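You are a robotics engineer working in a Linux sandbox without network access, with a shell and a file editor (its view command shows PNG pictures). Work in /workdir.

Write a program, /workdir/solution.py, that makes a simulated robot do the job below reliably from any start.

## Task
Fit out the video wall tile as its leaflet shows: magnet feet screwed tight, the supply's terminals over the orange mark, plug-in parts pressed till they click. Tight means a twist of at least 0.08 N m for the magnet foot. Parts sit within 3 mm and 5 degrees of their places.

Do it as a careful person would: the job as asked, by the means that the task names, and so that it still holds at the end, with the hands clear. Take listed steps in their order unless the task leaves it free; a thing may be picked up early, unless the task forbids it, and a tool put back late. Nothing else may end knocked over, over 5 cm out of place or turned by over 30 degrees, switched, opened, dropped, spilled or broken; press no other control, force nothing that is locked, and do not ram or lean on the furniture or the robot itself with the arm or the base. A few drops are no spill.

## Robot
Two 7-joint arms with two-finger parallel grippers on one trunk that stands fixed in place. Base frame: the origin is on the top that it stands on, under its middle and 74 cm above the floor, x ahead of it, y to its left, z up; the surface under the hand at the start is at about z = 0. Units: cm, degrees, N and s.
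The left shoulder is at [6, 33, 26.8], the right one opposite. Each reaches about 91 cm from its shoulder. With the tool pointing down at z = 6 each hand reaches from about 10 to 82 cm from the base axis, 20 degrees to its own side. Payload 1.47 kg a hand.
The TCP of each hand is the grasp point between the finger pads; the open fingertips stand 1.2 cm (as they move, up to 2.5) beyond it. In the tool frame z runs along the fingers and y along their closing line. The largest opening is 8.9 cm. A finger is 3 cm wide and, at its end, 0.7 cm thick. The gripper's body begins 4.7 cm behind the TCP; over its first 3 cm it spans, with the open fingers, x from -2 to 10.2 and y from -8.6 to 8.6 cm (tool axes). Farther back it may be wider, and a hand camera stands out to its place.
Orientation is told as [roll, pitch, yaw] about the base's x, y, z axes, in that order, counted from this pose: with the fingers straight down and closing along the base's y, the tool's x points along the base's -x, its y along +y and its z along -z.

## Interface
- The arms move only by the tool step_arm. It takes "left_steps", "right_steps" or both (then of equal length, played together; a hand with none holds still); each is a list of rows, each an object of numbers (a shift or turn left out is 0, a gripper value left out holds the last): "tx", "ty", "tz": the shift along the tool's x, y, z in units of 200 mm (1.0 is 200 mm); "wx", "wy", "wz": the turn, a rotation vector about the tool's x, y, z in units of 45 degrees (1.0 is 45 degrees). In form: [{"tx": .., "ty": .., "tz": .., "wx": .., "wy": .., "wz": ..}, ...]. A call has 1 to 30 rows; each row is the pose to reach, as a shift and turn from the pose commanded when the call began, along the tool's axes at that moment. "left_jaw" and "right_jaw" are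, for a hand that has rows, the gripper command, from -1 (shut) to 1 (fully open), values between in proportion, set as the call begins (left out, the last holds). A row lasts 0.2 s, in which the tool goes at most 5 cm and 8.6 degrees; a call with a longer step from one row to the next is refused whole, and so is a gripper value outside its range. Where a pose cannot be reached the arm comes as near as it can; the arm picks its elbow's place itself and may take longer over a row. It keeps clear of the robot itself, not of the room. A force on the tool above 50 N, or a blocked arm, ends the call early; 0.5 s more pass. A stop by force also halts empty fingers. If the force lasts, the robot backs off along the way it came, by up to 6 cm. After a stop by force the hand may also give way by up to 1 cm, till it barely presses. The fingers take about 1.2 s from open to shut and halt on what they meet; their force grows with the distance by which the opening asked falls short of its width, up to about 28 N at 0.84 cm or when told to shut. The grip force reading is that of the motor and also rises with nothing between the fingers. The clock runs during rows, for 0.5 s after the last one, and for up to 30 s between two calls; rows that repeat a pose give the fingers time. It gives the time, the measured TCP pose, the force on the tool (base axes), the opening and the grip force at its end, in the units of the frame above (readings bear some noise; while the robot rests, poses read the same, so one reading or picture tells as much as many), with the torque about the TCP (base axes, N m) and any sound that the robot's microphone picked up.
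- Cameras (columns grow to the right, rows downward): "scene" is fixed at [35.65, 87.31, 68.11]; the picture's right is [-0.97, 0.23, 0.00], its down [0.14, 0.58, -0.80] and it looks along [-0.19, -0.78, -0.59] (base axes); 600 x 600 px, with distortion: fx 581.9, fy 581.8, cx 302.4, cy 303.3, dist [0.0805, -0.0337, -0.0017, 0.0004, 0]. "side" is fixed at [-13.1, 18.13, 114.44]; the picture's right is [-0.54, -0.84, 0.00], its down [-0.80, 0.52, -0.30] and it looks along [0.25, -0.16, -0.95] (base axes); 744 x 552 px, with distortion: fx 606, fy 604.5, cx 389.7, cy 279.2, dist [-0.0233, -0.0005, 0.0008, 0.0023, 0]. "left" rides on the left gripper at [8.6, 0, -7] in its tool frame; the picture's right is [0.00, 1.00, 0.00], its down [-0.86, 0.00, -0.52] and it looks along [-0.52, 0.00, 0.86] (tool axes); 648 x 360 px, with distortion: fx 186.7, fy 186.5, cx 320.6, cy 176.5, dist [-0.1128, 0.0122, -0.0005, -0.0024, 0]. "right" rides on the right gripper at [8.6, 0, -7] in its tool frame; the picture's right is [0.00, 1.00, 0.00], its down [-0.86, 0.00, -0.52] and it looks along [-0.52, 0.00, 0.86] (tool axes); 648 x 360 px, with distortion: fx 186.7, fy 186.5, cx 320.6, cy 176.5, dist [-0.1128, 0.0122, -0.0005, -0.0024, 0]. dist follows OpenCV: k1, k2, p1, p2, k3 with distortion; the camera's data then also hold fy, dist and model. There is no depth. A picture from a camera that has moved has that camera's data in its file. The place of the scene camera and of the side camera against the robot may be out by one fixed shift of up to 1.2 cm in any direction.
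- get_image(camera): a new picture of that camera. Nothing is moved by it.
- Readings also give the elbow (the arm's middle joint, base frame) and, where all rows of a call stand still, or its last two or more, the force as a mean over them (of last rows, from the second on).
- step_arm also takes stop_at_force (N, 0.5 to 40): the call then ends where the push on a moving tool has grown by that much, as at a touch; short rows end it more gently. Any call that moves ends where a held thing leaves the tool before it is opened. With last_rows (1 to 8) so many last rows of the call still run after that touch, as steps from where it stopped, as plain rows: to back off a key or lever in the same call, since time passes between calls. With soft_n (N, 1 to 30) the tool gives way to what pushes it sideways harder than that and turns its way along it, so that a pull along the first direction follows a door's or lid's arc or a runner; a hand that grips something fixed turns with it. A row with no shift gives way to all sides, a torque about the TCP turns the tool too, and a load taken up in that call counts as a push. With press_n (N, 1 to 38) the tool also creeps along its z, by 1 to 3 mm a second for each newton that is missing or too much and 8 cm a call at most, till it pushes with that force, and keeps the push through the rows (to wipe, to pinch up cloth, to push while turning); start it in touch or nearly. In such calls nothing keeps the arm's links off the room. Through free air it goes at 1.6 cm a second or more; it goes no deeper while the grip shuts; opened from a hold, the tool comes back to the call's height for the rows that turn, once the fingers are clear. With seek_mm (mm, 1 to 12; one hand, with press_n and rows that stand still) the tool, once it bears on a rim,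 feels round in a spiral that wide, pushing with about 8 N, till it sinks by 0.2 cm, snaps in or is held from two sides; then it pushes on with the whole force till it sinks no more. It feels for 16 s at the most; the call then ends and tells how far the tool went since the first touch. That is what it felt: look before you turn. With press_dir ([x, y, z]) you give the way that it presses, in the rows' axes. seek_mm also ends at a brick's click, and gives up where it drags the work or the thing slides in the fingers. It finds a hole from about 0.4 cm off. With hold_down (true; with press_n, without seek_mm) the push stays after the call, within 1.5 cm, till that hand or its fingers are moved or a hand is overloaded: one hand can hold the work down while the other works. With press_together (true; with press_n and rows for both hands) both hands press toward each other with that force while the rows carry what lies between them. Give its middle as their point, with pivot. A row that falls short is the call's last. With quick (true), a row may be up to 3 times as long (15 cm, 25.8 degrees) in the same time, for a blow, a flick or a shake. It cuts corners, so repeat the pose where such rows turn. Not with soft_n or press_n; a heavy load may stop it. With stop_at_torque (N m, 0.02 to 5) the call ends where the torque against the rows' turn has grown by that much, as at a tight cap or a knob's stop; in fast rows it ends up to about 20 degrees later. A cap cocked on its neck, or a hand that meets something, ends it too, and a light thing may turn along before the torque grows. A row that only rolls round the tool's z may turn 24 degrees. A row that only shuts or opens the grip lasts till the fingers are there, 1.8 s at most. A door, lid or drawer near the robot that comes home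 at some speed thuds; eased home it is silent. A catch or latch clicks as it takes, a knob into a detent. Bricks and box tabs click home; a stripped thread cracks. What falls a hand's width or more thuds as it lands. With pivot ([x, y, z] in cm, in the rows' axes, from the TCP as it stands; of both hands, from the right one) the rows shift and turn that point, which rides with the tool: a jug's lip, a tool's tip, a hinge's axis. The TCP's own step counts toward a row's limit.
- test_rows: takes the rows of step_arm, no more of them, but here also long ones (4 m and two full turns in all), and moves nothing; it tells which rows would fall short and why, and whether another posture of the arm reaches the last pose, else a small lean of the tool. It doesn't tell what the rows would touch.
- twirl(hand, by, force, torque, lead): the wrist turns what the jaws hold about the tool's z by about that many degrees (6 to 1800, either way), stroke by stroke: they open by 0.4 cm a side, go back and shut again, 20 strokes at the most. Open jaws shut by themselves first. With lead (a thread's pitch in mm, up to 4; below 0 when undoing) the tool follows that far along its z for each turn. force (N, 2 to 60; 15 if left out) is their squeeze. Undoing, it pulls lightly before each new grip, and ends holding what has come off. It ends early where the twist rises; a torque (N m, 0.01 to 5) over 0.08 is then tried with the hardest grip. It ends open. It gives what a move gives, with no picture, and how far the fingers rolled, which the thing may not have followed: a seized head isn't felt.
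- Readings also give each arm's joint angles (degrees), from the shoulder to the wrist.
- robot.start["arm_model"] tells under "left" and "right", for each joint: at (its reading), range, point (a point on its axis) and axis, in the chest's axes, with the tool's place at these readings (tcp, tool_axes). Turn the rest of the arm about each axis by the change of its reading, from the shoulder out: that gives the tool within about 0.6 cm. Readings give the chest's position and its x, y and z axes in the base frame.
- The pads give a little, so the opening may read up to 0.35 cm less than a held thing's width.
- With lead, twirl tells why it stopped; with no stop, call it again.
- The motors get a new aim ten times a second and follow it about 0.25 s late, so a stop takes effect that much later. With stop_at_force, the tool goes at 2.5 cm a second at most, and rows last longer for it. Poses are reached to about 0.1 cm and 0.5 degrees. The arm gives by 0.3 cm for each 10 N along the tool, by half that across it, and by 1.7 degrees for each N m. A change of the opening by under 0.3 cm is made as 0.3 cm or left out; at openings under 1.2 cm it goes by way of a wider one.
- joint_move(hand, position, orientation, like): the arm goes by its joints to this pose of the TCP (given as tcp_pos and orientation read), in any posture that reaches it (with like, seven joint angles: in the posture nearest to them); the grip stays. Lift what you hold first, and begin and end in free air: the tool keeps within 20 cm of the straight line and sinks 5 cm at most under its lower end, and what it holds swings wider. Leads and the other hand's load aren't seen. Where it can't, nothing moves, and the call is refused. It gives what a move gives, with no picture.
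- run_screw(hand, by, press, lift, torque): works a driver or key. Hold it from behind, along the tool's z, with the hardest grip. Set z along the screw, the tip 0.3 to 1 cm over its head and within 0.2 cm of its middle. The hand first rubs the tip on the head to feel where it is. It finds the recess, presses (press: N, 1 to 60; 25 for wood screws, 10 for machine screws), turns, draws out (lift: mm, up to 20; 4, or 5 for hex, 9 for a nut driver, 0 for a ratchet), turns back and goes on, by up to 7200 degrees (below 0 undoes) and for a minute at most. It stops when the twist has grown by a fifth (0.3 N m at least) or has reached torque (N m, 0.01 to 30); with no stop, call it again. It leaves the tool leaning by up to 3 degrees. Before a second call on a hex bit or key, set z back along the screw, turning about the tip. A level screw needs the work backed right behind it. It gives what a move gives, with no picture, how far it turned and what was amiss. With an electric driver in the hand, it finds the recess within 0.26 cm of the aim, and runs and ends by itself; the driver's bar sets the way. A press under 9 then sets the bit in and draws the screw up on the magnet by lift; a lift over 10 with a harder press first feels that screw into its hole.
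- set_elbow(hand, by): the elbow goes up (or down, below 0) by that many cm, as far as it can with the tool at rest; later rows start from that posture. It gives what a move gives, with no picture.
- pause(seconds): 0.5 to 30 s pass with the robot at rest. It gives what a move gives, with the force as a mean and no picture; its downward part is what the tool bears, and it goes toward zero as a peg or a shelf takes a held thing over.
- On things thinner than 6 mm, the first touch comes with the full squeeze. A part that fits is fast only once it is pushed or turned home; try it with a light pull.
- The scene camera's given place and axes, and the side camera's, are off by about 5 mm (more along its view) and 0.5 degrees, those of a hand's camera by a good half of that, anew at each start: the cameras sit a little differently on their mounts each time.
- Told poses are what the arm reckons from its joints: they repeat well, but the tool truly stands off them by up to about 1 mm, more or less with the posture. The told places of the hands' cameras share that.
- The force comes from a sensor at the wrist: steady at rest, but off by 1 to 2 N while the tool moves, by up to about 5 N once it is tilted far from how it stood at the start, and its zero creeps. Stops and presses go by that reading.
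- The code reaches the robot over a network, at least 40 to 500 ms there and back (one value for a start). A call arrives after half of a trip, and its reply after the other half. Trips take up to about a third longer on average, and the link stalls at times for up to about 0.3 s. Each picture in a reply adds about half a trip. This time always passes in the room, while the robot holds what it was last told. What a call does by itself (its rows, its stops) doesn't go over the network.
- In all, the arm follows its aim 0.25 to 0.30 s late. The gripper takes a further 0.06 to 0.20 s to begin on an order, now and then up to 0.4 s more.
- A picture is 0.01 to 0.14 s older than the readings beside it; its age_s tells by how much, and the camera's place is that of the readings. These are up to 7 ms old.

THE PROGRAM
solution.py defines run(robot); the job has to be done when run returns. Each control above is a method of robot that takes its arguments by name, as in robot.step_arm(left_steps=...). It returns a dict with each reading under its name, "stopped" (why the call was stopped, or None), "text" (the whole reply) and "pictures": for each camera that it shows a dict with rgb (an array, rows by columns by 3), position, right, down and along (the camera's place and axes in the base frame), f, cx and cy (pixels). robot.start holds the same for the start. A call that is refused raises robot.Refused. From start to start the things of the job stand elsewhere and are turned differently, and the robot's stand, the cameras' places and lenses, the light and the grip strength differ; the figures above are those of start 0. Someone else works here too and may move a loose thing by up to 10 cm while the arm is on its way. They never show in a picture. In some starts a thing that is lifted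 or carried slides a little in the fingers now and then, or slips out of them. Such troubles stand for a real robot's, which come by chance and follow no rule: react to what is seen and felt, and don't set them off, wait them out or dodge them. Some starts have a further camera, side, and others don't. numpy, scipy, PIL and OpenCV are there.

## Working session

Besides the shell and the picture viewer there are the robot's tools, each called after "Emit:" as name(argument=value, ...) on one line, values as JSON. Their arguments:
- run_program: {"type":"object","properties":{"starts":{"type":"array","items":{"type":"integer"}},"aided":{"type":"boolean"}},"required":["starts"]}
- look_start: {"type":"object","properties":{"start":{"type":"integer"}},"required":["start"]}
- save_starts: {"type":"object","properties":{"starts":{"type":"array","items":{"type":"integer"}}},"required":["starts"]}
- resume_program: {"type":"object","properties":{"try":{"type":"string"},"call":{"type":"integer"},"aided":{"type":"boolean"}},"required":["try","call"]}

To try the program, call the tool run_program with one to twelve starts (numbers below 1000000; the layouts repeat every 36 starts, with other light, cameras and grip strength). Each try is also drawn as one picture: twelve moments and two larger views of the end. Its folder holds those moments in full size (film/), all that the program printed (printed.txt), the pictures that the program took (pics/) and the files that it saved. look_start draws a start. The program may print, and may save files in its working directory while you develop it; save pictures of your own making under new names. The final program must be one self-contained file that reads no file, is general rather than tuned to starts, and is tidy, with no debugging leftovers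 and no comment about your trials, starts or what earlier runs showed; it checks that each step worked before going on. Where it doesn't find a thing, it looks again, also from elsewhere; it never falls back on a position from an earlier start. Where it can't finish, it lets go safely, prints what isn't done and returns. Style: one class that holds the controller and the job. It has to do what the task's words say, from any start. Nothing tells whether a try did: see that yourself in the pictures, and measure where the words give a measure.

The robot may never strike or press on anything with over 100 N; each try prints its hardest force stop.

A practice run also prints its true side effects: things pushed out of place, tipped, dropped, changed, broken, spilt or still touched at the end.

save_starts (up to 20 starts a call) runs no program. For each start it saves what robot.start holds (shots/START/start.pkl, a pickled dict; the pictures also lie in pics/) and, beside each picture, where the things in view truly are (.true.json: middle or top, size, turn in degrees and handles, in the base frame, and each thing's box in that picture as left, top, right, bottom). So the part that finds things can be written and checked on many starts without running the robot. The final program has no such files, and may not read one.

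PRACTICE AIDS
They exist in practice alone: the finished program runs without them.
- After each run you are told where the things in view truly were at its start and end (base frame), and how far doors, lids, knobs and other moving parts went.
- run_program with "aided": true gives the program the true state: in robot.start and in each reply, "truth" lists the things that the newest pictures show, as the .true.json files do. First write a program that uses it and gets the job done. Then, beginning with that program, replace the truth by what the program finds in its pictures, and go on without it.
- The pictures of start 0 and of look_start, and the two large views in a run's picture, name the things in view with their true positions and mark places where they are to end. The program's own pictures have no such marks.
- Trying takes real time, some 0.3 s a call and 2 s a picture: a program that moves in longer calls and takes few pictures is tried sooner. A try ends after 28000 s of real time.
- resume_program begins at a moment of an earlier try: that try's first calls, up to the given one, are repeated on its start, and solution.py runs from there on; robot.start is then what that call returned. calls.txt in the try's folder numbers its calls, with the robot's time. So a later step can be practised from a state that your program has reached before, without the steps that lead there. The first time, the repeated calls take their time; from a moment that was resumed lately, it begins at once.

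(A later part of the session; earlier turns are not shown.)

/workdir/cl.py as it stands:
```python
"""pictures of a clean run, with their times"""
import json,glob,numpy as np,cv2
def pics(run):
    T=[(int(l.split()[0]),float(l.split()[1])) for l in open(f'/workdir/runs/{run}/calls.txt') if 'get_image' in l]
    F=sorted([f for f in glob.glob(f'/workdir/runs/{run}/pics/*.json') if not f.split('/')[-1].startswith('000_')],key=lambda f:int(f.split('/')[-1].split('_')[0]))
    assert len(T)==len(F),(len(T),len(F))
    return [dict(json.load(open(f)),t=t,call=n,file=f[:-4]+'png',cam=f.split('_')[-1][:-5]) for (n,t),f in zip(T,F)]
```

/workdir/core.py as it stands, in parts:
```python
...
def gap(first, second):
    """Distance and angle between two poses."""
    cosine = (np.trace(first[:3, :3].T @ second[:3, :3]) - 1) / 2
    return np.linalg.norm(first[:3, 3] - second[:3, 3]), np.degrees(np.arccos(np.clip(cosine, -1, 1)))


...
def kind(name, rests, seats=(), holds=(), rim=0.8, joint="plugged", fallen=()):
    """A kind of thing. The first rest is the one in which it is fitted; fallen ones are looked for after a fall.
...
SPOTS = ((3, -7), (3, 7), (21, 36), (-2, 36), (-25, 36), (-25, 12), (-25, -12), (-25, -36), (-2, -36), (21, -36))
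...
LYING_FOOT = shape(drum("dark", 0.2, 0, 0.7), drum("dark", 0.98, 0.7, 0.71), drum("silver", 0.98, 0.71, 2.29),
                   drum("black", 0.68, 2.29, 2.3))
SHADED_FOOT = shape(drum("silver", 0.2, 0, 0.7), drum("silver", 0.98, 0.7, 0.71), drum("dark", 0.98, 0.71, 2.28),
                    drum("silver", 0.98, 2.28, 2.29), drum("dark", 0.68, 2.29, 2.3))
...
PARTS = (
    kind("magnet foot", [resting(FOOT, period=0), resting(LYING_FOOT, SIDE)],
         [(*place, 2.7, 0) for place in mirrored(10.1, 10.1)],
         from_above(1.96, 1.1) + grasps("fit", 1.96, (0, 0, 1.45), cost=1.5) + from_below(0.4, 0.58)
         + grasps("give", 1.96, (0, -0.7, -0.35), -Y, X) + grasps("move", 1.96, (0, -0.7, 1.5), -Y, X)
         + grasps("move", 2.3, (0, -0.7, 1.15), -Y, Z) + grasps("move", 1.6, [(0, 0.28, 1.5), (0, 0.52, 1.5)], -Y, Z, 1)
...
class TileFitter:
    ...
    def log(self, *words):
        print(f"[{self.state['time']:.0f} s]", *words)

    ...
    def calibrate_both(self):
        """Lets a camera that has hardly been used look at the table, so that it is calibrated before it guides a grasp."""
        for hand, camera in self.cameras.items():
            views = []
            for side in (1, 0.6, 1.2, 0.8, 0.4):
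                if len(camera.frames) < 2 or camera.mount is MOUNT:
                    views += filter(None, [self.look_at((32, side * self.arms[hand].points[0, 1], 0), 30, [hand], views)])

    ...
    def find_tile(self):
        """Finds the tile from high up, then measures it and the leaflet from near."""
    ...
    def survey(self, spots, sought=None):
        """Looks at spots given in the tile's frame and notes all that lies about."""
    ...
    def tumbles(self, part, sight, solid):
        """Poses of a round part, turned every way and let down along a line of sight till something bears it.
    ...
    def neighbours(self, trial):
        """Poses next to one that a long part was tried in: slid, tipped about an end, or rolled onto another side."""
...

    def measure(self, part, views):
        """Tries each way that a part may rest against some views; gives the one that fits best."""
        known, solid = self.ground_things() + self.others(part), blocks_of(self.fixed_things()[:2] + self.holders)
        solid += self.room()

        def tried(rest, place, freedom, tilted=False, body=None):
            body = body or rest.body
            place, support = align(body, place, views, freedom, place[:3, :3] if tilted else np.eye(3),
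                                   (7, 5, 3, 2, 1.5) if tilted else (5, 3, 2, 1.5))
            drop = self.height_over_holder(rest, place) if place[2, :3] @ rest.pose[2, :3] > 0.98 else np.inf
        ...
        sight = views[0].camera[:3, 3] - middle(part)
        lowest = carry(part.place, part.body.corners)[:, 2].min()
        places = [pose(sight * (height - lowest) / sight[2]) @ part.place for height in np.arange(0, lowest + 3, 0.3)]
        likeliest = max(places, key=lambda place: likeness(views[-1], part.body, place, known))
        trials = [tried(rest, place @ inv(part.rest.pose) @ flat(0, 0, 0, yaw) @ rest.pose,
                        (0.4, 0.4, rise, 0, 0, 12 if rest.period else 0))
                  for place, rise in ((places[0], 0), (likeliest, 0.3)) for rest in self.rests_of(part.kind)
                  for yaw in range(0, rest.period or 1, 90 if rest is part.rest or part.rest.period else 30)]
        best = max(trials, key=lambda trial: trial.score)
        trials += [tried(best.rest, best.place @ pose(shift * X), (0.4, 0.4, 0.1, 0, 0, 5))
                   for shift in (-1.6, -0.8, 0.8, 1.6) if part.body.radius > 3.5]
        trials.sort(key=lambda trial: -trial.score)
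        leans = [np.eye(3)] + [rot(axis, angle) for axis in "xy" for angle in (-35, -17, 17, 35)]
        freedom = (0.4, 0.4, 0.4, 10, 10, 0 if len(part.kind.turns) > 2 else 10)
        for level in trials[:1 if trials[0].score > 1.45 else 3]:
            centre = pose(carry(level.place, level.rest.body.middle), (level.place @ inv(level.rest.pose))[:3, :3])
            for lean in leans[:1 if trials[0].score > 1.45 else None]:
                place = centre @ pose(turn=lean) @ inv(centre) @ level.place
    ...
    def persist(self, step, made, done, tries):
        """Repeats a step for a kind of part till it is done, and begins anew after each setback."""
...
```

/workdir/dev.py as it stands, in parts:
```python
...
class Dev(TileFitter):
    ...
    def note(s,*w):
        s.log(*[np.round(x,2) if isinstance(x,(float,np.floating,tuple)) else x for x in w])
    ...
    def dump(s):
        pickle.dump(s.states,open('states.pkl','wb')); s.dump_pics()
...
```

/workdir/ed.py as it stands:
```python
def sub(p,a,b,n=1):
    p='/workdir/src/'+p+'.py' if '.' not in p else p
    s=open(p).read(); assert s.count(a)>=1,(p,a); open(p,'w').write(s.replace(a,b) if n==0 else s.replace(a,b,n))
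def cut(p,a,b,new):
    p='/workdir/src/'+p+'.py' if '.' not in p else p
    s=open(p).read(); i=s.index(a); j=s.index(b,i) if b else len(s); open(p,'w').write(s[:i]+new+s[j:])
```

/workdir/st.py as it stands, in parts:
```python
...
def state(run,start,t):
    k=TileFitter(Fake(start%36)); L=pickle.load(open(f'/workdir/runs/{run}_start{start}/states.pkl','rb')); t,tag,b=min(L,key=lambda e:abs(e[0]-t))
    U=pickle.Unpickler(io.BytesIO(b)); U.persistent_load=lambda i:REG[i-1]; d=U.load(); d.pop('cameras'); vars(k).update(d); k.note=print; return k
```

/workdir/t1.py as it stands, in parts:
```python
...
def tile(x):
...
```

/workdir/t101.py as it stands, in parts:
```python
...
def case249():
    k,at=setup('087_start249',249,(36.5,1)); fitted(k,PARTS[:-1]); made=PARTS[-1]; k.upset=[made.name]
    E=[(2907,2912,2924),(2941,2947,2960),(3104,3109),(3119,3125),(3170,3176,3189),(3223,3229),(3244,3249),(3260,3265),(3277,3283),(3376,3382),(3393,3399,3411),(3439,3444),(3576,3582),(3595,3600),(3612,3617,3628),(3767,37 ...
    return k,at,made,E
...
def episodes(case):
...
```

```bash
cd /workdir; cat job2.py; echo ------; cat job3.py; echo ------; cat build.py; grep -n "upset" src/*.py; awk '$2>3080 && $2<3100' runs/087_start249/calls.txt | tr '\n' ';'; echo; awk '$2>2798 && $2<2815' runs/087_start249/calls.txt | tr '\n' ';'; echo; awk '$2>3020 && $2<3036' runs/087_start249/calls.txt | tr '\n' ';'; echo; awk '$2>998 && $2<1010' runs/087_start250/calls.txt | tr '\n' ';'
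```

```text
CASES=[('079_start186',1027,0)]
def run(robot):
    s=Dev(robot); name,t,i=min(CASES,key=lambda c:abs(c[1]-s.state['time'])); s.restore(name,t); made=PARTS[i]; n=len(s.fitted)
    s.failed={h:[] for h in HANDS}; s.misses=[]
    try:
        for h in HANDS:
            if s.held[h]:
                try: s.install(h)
                except Setback as e: s.log('setback',e)
        if len(s.fitted)==n: s.persist(s.advance,made,lambda _:len(s.fitted)>n,20)
    except Exception:
        import traceback; s.log(traceback.format_exc()); print('EXC')
    s.dump()
------
def run(robot):
    import sys; sys.path.insert(0,'/workdir')
    from cl import pics
    s=Dev(robot); made=PARTS[0]
    try:
        s.find_tile()
        s.fitted=[Record(kind=made,rest=made.rests[0],body=made.body,seat=t,place=s.tile@t) for t in made.seats if np.linalg.norm((s.tile@t)[:2,3]-(46.6,-29.1))>1]
        s.survey(SPOTS); s.calibrate_both(); s.album=[]
        for p,spot in zip(pics('084_start221')[4:14],SPOTS):
            h=p['cam']; T=pose(p['position'],Rotation.from_matrix(np.array([p['right'],p['down'],p['along']]).T).as_matrix())@inv(MOUNT)
            q=s.postures(h,T)[0][0]; H=s.homes[OTHER[h]]; v=s.viewpoint(h,q,H[int(s.arm_clearance(h,q,H[0])[0]<5)],T)
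            v.rgb=cv2.GaussianBlur(np.float32(cv2.imread(p['file'])[...,::-1]),(0,0),.5); s.album.append((v,carry(s.tile,(*spot,0))))
        s.loose=[t for t in s.loose if t.kind is not made]; s.upset=[made.name]
        s.persist(s.advance,made,lambda _:len(s.fitted)>3,14)
    except Exception:
        import traceback; s.log(traceback.format_exc()); print('EXC')
    s.dump()
------
import sys,glob,ast,re
src=''.join(open(f).read() for f in sorted(glob.glob('/workdir/src/*.py')))
open('/workdir/core.py','w').write(src)
if len(sys.argv)>1: src+='\n'+open('/workdir/dev.py').read()+'\n'+open(sys.argv[1]).read()
else:
    drop=set()
    for n in ast.walk(ast.parse(src)):
        if isinstance(n,ast.Expr) and ast.unparse(n).startswith('self.note('): drop|=set(range(n.lineno,n.end_lineno+1))
    src=''.join(l for i,l in enumerate(src.splitlines(True),1) if i not in drop)
    src=re.sub(r'\n{4,}','\n\n\n',src); src=re.sub(r'\n{3,}(    # ---)',r'\n\n\1',src)
    assert 'note(' not in src
open('/workdir/solution.py','w').write(src)
compile(src,'solution.py','exec')
src/e_class.py:21:        self.upset, self.phantoms, self.misses = [], [], []
src/f_motion.py:192:                self.upset.append(part.kind.name)
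src/h_find.py:36:        return [rest for made in kinds for rest in made.rests + made.fallen * (made.name in self.upset)]
src/h_find.py:58:        if sought and sought.name in self.upset:
src/h_find.py:241:        if len(part.kind.turns) > 2 and part.kind.name in self.upset and max(trial.score for trial in trials) < 1.15:
src/h_find.py:247:        while len(part.kind.turns) <= 2 and part.kind.name in self.upset and len(explored) < 6:
src/j_hand.py:23:                self.upset += [] if as_meant else [part.kind.name]
src/j_hand.py:38:        self.upset.append(part.kind.name)
src/j_hand.py:78:            self.upset.append(part.kind.name)
src/j_hand.py:93:            self.upset.append(part.kind.name)
src/j_hand.py:111:            self.upset.append(part.kind.name)
src/j_hand.py:135:        self.upset.append(part.kind.name)
src/k_fit.py:173:                self.upset.append(part.kind.name)
src/k_fit.py:177:            self.upset.append(part.kind.name)
src/l_job.py:52:        self.upset.append(made.name)
1357 3080.8 s pause;1358 3081.2 s get_image;1359 3084.2 s joint_move;1360 3085.7 s pause;1361 3086.1 s get_image;
1239 2800.8 s joint_move;1240 2803.8 s joint_move;1241 2806.7 s joint_move;1242 2808.9 s joint_move;1243 2811.2 s step_arm;1244 2812.7 s pause;1245 2813.1 s get_image;
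1324 3023.6 s step_arm;1325 3024.8 s step_arm;1326 3026.7 s step_arm;1327 3028.8 s joint_move;1328 3031.4 s step_arm;1329 3032.8 s pause;1330 3033.4 s get_image;1331 3035.5 s joint_move;
266 998.6 s joint_move;267 1000.2 s step_arm;268 1004.5 s joint_move;269 1006.1 s step_arm;270 1007.3 s pause;271 1007.4 s get_image;
```

```bash
cd /workdir; export OMP_NUM_THREADS=1 OPENBLAS_NUM_THREADS=1; python3 - <<'E'
from ed import *
cut('h_find','        if len(part.kind.turns) > 2 and part.kind.name in self.upset and max(','        best = max(trials, key=lambda trial: trial.score)\n        self.note("measured"','''        puzzling = part.kind.name in self.upset and max(trial.score for trial in trials) < 1.15
        if puzzling and len(part.kind.turns) > 2:
            # The look of a foot's shiny side depends on what it mirrors.
            bodies = (LYING_FOOT, SHADED_FOOT) if part.kind.joint == "screwed" else (part.body,)
            trials += [tried(rest, place, freedom, True, body)
                       for rest, place in self.tumbles(part, sight, solid) for body in bodies]
        elif puzzling:
            self.climb(trials, lambda rest, place: tried(rest, place, freedom, True))
''')
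sub('h_find','''    def measure(self, part, views):
''','''    def climb(self, trials, tried):
        """Adds trials next to the best ones so far, till one fits well or six have been gone round."""
        explored = []
        while len(explored) < 6 and max(trial.score for trial in trials) < 1.3:
            fresh = [trial for trial in trials
                     if not any(np.less(gap(trial.place, old.place), (0.6, 8)).all() for old in explored)]
            explored.append(max(fresh or trials, key=lambda trial: trial.score))
            trials.extend([tried(rest, place) for rest, place in self.neighbours(explored[-1])])

    def measure(self, part, views):
''')
E
cat > job4.py <<'E'
def run(robot):
    s=Dev(robot); i=9 if s.state['time']>2000 else 1; made=PARTS[i]
    try:
        s.find_tile()
        s.fitted=[Record(kind=m,rest=m.rests[0],body=m.body,seat=t,place=s.tile@t) for m in PARTS[:i] for t in m.seats]; n=len(s.fitted)
        s.upset=[made.name]; s.survey(SPOTS,made); s.calibrate_both()
        s.persist(s.advance,made,lambda _:len(s.fitted)>n,14)
    except Exception:
        import traceback; s.log(traceback.format_exc()); print('EXC')
    s.dump()
E
python3 build.py job4.py
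```

```text
(no output)
```

Emit:
resume_program(try="087_start250", call=271)

```text
start 250: the program ran to its end; ended at 1279 s after 166 calls; force stops 0; side effects: none; picture: runs/088_start250/film.png
truly, at the start (base frame, cm): power supply middle [16.7, -47.1, 1.5], turned -94.0 degrees; hub cover middle [40.4, -31.4, 1.5], turned 175.0 degrees; magnet foot middle [36.2, 7.3, 1.2], turned -87.0 degrees; magnet foot middle [52.7, 21.2, 1.2], turned 95.0 degrees; magnet foot middle [37.1, 33.3, 1.2], turned 160.0 degrees; magnet foot middle [9.9, 7.1, 1.2], turned 150.0 degrees; locating pin middle [8.8, 18.2, 0.7], turned -7.0 degrees; locating pin middle [35.5, 16.6, 0.7], turned 46.0 degrees; side lock middle [44.8, 29.7, 0.8], turned 149.0 degrees; side lock middle [18.4, -0.3, 0.8], turned 138.0 degrees; power inlet middle [13.6, -20.3, 1.4], turned 125.0 degrees; power outlet middle [26.1, -40.1, 1.4], turned -124.0 degrees; carrying handle middle [24.8, 32.0, 0.7], turned 180.0 degrees; hub board middle [37.3, -47.2, 0.9], turned 40.0 degrees; receiving card middle [51.5, -52.3, 0.8], turned -65.0 degrees; tile leaflet middle [62.4, -9.0, 13.3], turned -90.0 degrees
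truly, at the end (base frame, cm): power supply middle [16.7, -47.1, 1.5], turned -94.0 degrees; hub cover middle [40.4, -31.4, 1.5], turned 175.0 degrees; magnet foot middle [46.5, -19.2, 3.9], turned -58.0 degrees; magnet foot middle [26.3, -19.1, 3.9], turned -120.0 degrees; magnet foot middle [26.3, 1.1, 3.9], turned -176.0 degrees; magnet foot middle [46.5, 1.0, 3.9], turned 173.0 degrees; locating pin middle [8.8, 18.2, 0.7], turned -7.0 degrees; locating pin middle [35.5, 16.6, 0.7], turned 46.0 degrees; side lock middle [44.8, 29.7, 0.8], turned 149.0 degrees; side lock middle [18.4, -0.3, 0.8], turned 138.0 degrees; power inlet middle [13.6, -20.3, 1.4], turned 125.0 degrees; power outlet middle [26.1, -40.1, 1.4], turned -124.0 degrees; carrying handle middle [24.8, 32.0, 0.7], turned 180.0 degrees; hub board middle [37.8, -9.1, 3.4], turned 90.0 degrees; receiving card middle [51.5, -52.3, 0.8], turned -65.0 degrees; video wall tile middle [36.4, -9.1, 2.2], turned -90.0 degrees
```

Emit:
resume_program(try="087_start249", call=1330)

```text
start 249: the program ran to its end; ended at 3174 s after 78 calls; force stops 0; side effects: none; picture: runs/089_start249/film.png
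truly, at the start (base frame, cm): power supply middle [20.5, -33.0, 1.5], turned -83.0 degrees; hub cover middle [36.0, -25.1, 1.5], turned -171.0 degrees; magnet foot middle [16.7, 38.4, 1.2], turned 125.0 degrees; magnet foot middle [12.3, 22.9, 1.2], turned -110.0 degrees; magnet foot middle [45.8, 39.7, 1.2], turned 94.0 degrees; magnet foot middle [14.6, 6.4, 1.2], turned -93.0 degrees; locating pin middle [17.3, 15.1, 0.7], turned 0.0 degrees; locating pin middle [13.8, -2.9, 0.7], turned 130.0 degrees; side lock middle [18.4, 30.6, 0.8], turned -167.0 degrees; side lock middle [31.2, 42.2, 0.8], turned 60.0 degrees; power inlet middle [32.1, -39.1, 1.4], turned 111.0 degrees; power outlet middle [43.5, -37.0, 1.4], turned 91.0 degrees; carrying handle middle [48.8, 21.0, 0.7], turned 53.0 degrees; hub board middle [56.2, -36.6, 0.9], turned -171.0 degrees; receiving card middle [53.4, -46.3, 0.8], turned 162.0 degrees; tile leaflet middle [62.4, 1.0, 13.3], turned -90.0 degrees
truly, at the end (base frame, cm): power supply middle [31.2, 1.1, 3.9], turned -90.0 degrees; hub cover middle [37.9, 1.1, 4.0], turned 90.0 degrees; magnet foot middle [46.5, -9.1, 3.9], turned 164.0 degrees; magnet foot middle [26.3, 11.1, 3.9], turned 18.0 degrees; magnet foot middle [26.3, -9.1, 3.9], turned -112.0 degrees; magnet foot middle [46.5, 11.1, 3.9], turned 20.0 degrees; locating pin middle [47.0, -4.2, 4.1], turned -172.0 degrees; locating pin middle [47.0, 6.2, 4.2], turned -168.0 degrees; side lock middle [36.4, -9.2, 3.7], turned -90.0 degrees; side lock middle [36.4, 11.2, 3.8], turned -90.0 degrees; power inlet middle [26.2, 5.6, 4.0], turned -114.0 degrees; power outlet middle [26.1, -3.5, 4.5], turned 77.0 degrees; carrying handle middle [32.4, -6.3, 5.4], turned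 -96.0 degrees; hub board middle [37.8, 1.0, 3.4], turned -90.0 degrees; receiving card middle [37.8, 1.1, 4.4], turned -90.0 degrees; video wall tile middle [36.4, 1.0, 2.2], turned -90.0 degrees
EXC
```

```bash
cd /workdir; ls runs/089_start249 runs/088_start250; cat runs/088_start250/log.txt 2>/dev/null | cut -c1-200 | head -40; echo; cat runs/089_start249/log.txt | cut -c1-220 | tail -40
```

```text
runs/088_start250:
calls.txt
film
film.png
log.txt
pics
pics.pkl
printed.txt
solution.py
states.pkl

runs/089_start249:
calls.txt
film
film.png
log.txt
pics
pics.pkl
printed.txt
solution.py
states.pkl
[1012] pic 0 find_tile r
[1016] pic 1 find_tile r
[1019] pic 2 survey r
[1022] pic 3 survey r
[1026] pic 4 survey r
[1030] pic 5 survey r
[1038] pic 6 survey r
[1041] pic 7 survey r
[1044] pic 8 survey r
[1049] pic 9 survey r
[1053] pic 10 survey r
[1057] pic 11 survey r
[1092] pic 12 calibrate_both l
[1096] pic 13 calibrate_both l
[1096] -- hub board
[1107] pic 14 examine l
[1110] pic 15 examine l
[1110] measured 0 [ 2.62 -2.67  0.83] [0.45 0.45 0.41]  0.0
[1110] hub board: it is not where it was thought to be
[1110] -- hub board
[1124] pic 16 examine l
[1129] pic 17 examine l
[1129] measured 0 [ 42.37 -32.     3.51] [1.38 1.08 0.99] TILTED 8.76
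[1136] pic 18 examine l
[1136] measured 0 [ 42.45 -31.89   3.36] [1.33 1.02 0.99] TILTED 6.91
[1162] pic 19 take r
[1162] take right move 3.48 4.98 [0.23 0.16] 0.57 0.58 0.47
[1195] -- hub board
[1200] pic 20 examine r
[1206] pic 21 examine r
[1206] measured 0 [14.13 10.06  0.85] [1.46 1.18 1.18]  0.0
[1214] pic 22 take r
[1214] take right fit 4.6 6.1 [0.13 0.04] 0.76 0.53 0.09
[1233] pic 23 sight r
[1233] in hand [ 0.1  -0.01] -1.07 0.45 0.5
[1239] rim -0.14
[1244] probe [0. 0.] [0.05 0.03] 0.35 0.35
[1255] push [ 0.6 -0.2 34.4]  -0.01 [-0.02  0.05] 12
[1256] at [ 0.   -0.09  0.97]
[1268] top right 0.32

[3017] pic 0 find_tile l
[3022] pic 1 find_tile l
[3038] pic 2 find_tile r
[3044] pic 3 find_tile r
[3049] pic 4 find_tile r
[3053] pic 5 find_tile r
[3062] pic 6 find_tile r
[3069] pic 7 find_tile r
[3075] pic 8 find_tile r
[3080] pic 9 find_tile r
[3085] pic 10 find_tile r
[3093] pic 11 find_tile l
[3097] pic 12 find_tile l
[3104] pic 13 find_tile l
[3115] pic 14 find_tile l
[3124] refused left [-10.18   1.25  74.24] [  15.4  -41.6    3.9  101.3 -147.7  -77.    55.8] 62.59
[3126] refused left [-10.18   1.25  74.24] [  46.69  -46.78    6.46  110.06 -122.74  -46.02   37.02] 31.29
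[3128] refused left [-10.18   1.25  74.24] [  62.34  -49.38    7.73  114.44 -110.26  -30.54   27.63] 15.65
[3128] no travel left True [140.37 -38.54   0.28 160.98 -31.56  43.46  71.16]
[3128] no travel left False [149.71 -13.21   0.08 137.91 -32.91  59.72 107.83]
[3128] no travel left False [130.68 -38.13   0.2  157.82 -23.56  43.35 -34.3 ]
[3128] no travel left False [142.59 -20.06   0.11 141.09 -29.19  59.1    7.95]
[3128] no travel left False [147.65   8.89  -0.12 111.19 -25.48  75.23 127.48]
[3155] pic 15 find_tile l
[3172] pic 16 find_tile l
[3172] Traceback (most recent call last):
  File "solution.py", line 2288, in run
    s.find_tile()
    ~~~~~~~~~~~^^
  File "solution.py", line 1214, in find_tile
    raise Setback("the tile is not to be found")
<run_path>.Setback: the tile is not to be found
```

View /workdir/runs/089_start249/film.png

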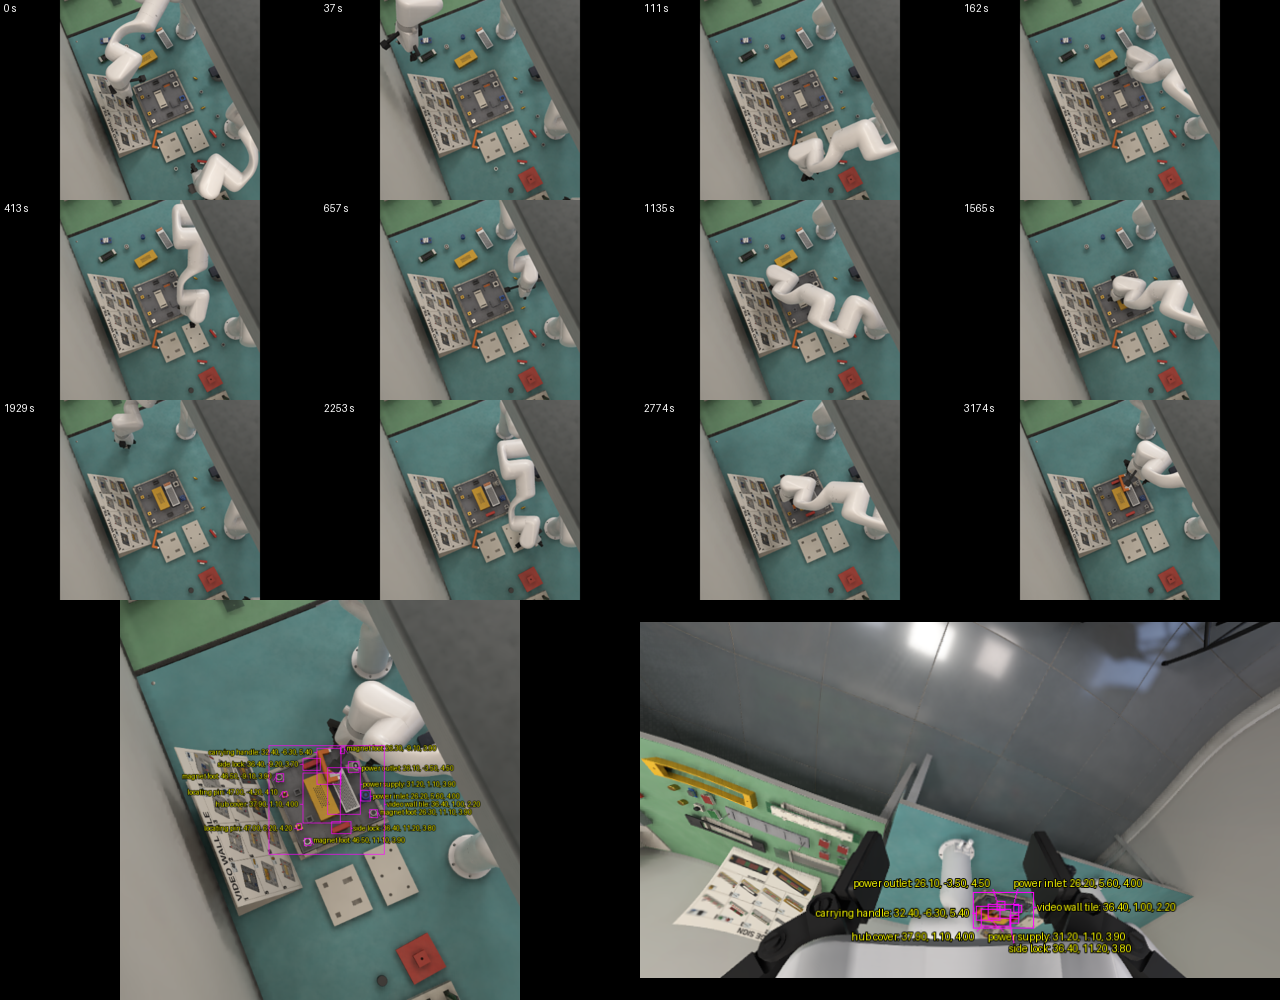

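```bash
cd /workdir; export OMP_NUM_THREADS=1 OPENBLAS_NUM_THREADS=1; timeout 100 python3 -c "
from t101 import *
def c():
    k,at,m,E=case249(); return k,at,m,[E[2],E[3],E[-3]]
episodes(c)"; python3 build.py; grep -c "note(" solution.py; awk 'length>124' solution.py | wc -l; diff solution.py solution_safe3.py
```

```text
(3104, 3109)     -> 1.46 True [ 33.34 -12.14   4.18] [0.03 0.76 0.65] [ 0.99  0.08 -0.15] 6.9
(3119, 3125)     -> 1.57 True [ 33.28 -12.01   3.93] [0.04 0.75 0.66] [ 1.   -0.07  0.03] 11.2
(3138, 3145)     -> 0.64 False [32.04 48.01  2.09] [1.   0.07 0.  ] [0. 0. 1.] 5.1
0
0
1373,1395d1372
<     def neighbours(self, trial):
<         """Poses next to one that a long part was tried in: slid, tipped about an end, or rolled onto another side."""
<         body, centre = trial.body, trial.body.core.mean(0)
<         frame = pose(carry(trial.place, centre), (trial.place @ inv(trial.rest.pose))[:3, :3])
<         slides = [pose(share * body.radius * X) for share in (-0.6, -0.3, 0.3, 0.6)]
<         tips = [pose(end) @ pose(turn=rot("y", angle)) @ pose(-end)
<                 for end in np.outer((-0.8, 0.8), body.radius * X) for angle in (-35, -17, 17, 35)]
<         for move in slides + tips:
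<             yield trial.rest, frame @ move @ inv(frame) @ trial.place
<         for rest in self.rests_of(trial.rest.kind):
<             for yaw in range(0, rest.period, 180):
<                 turn = rot("z", yaw) @ rest.pose[:3, :3]
<                 yield rest, frame @ pose(-turn @ centre, turn)
< 
<     def climb(self, trials, tried):
<         """Adds trials next to the best ones so far, till one fits well or six have been gone round."""
<         explored = []
<         while len(explored) < 6 and max(trial.score for trial in trials) < 1.3:
<             fresh = [trial for trial in trials
<                      if not any(np.less(gap(trial.place, old.place), (0.6, 8)).all() for old in explored)]
<             explored.append(max(fresh or trials, key=lambda trial: trial.score))
<             trials.extend([tried(rest, place) for rest, place in self.neighbours(explored[-1])])
< 
1442,1443c1419
<         puzzling = part.kind.name in self.upset and max(trial.score for trial in trials) < 1.15
<         if puzzling and len(part.kind.turns) > 2:
---
>         if len(part.kind.turns) > 2 and part.kind.name in self.upset and max(trial.score for trial in trials) < 1.15:
1448,1449d1423
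<         elif puzzling:
<             self.climb(trials, lambda rest, place: tried(rest, place, freedom, True))
```

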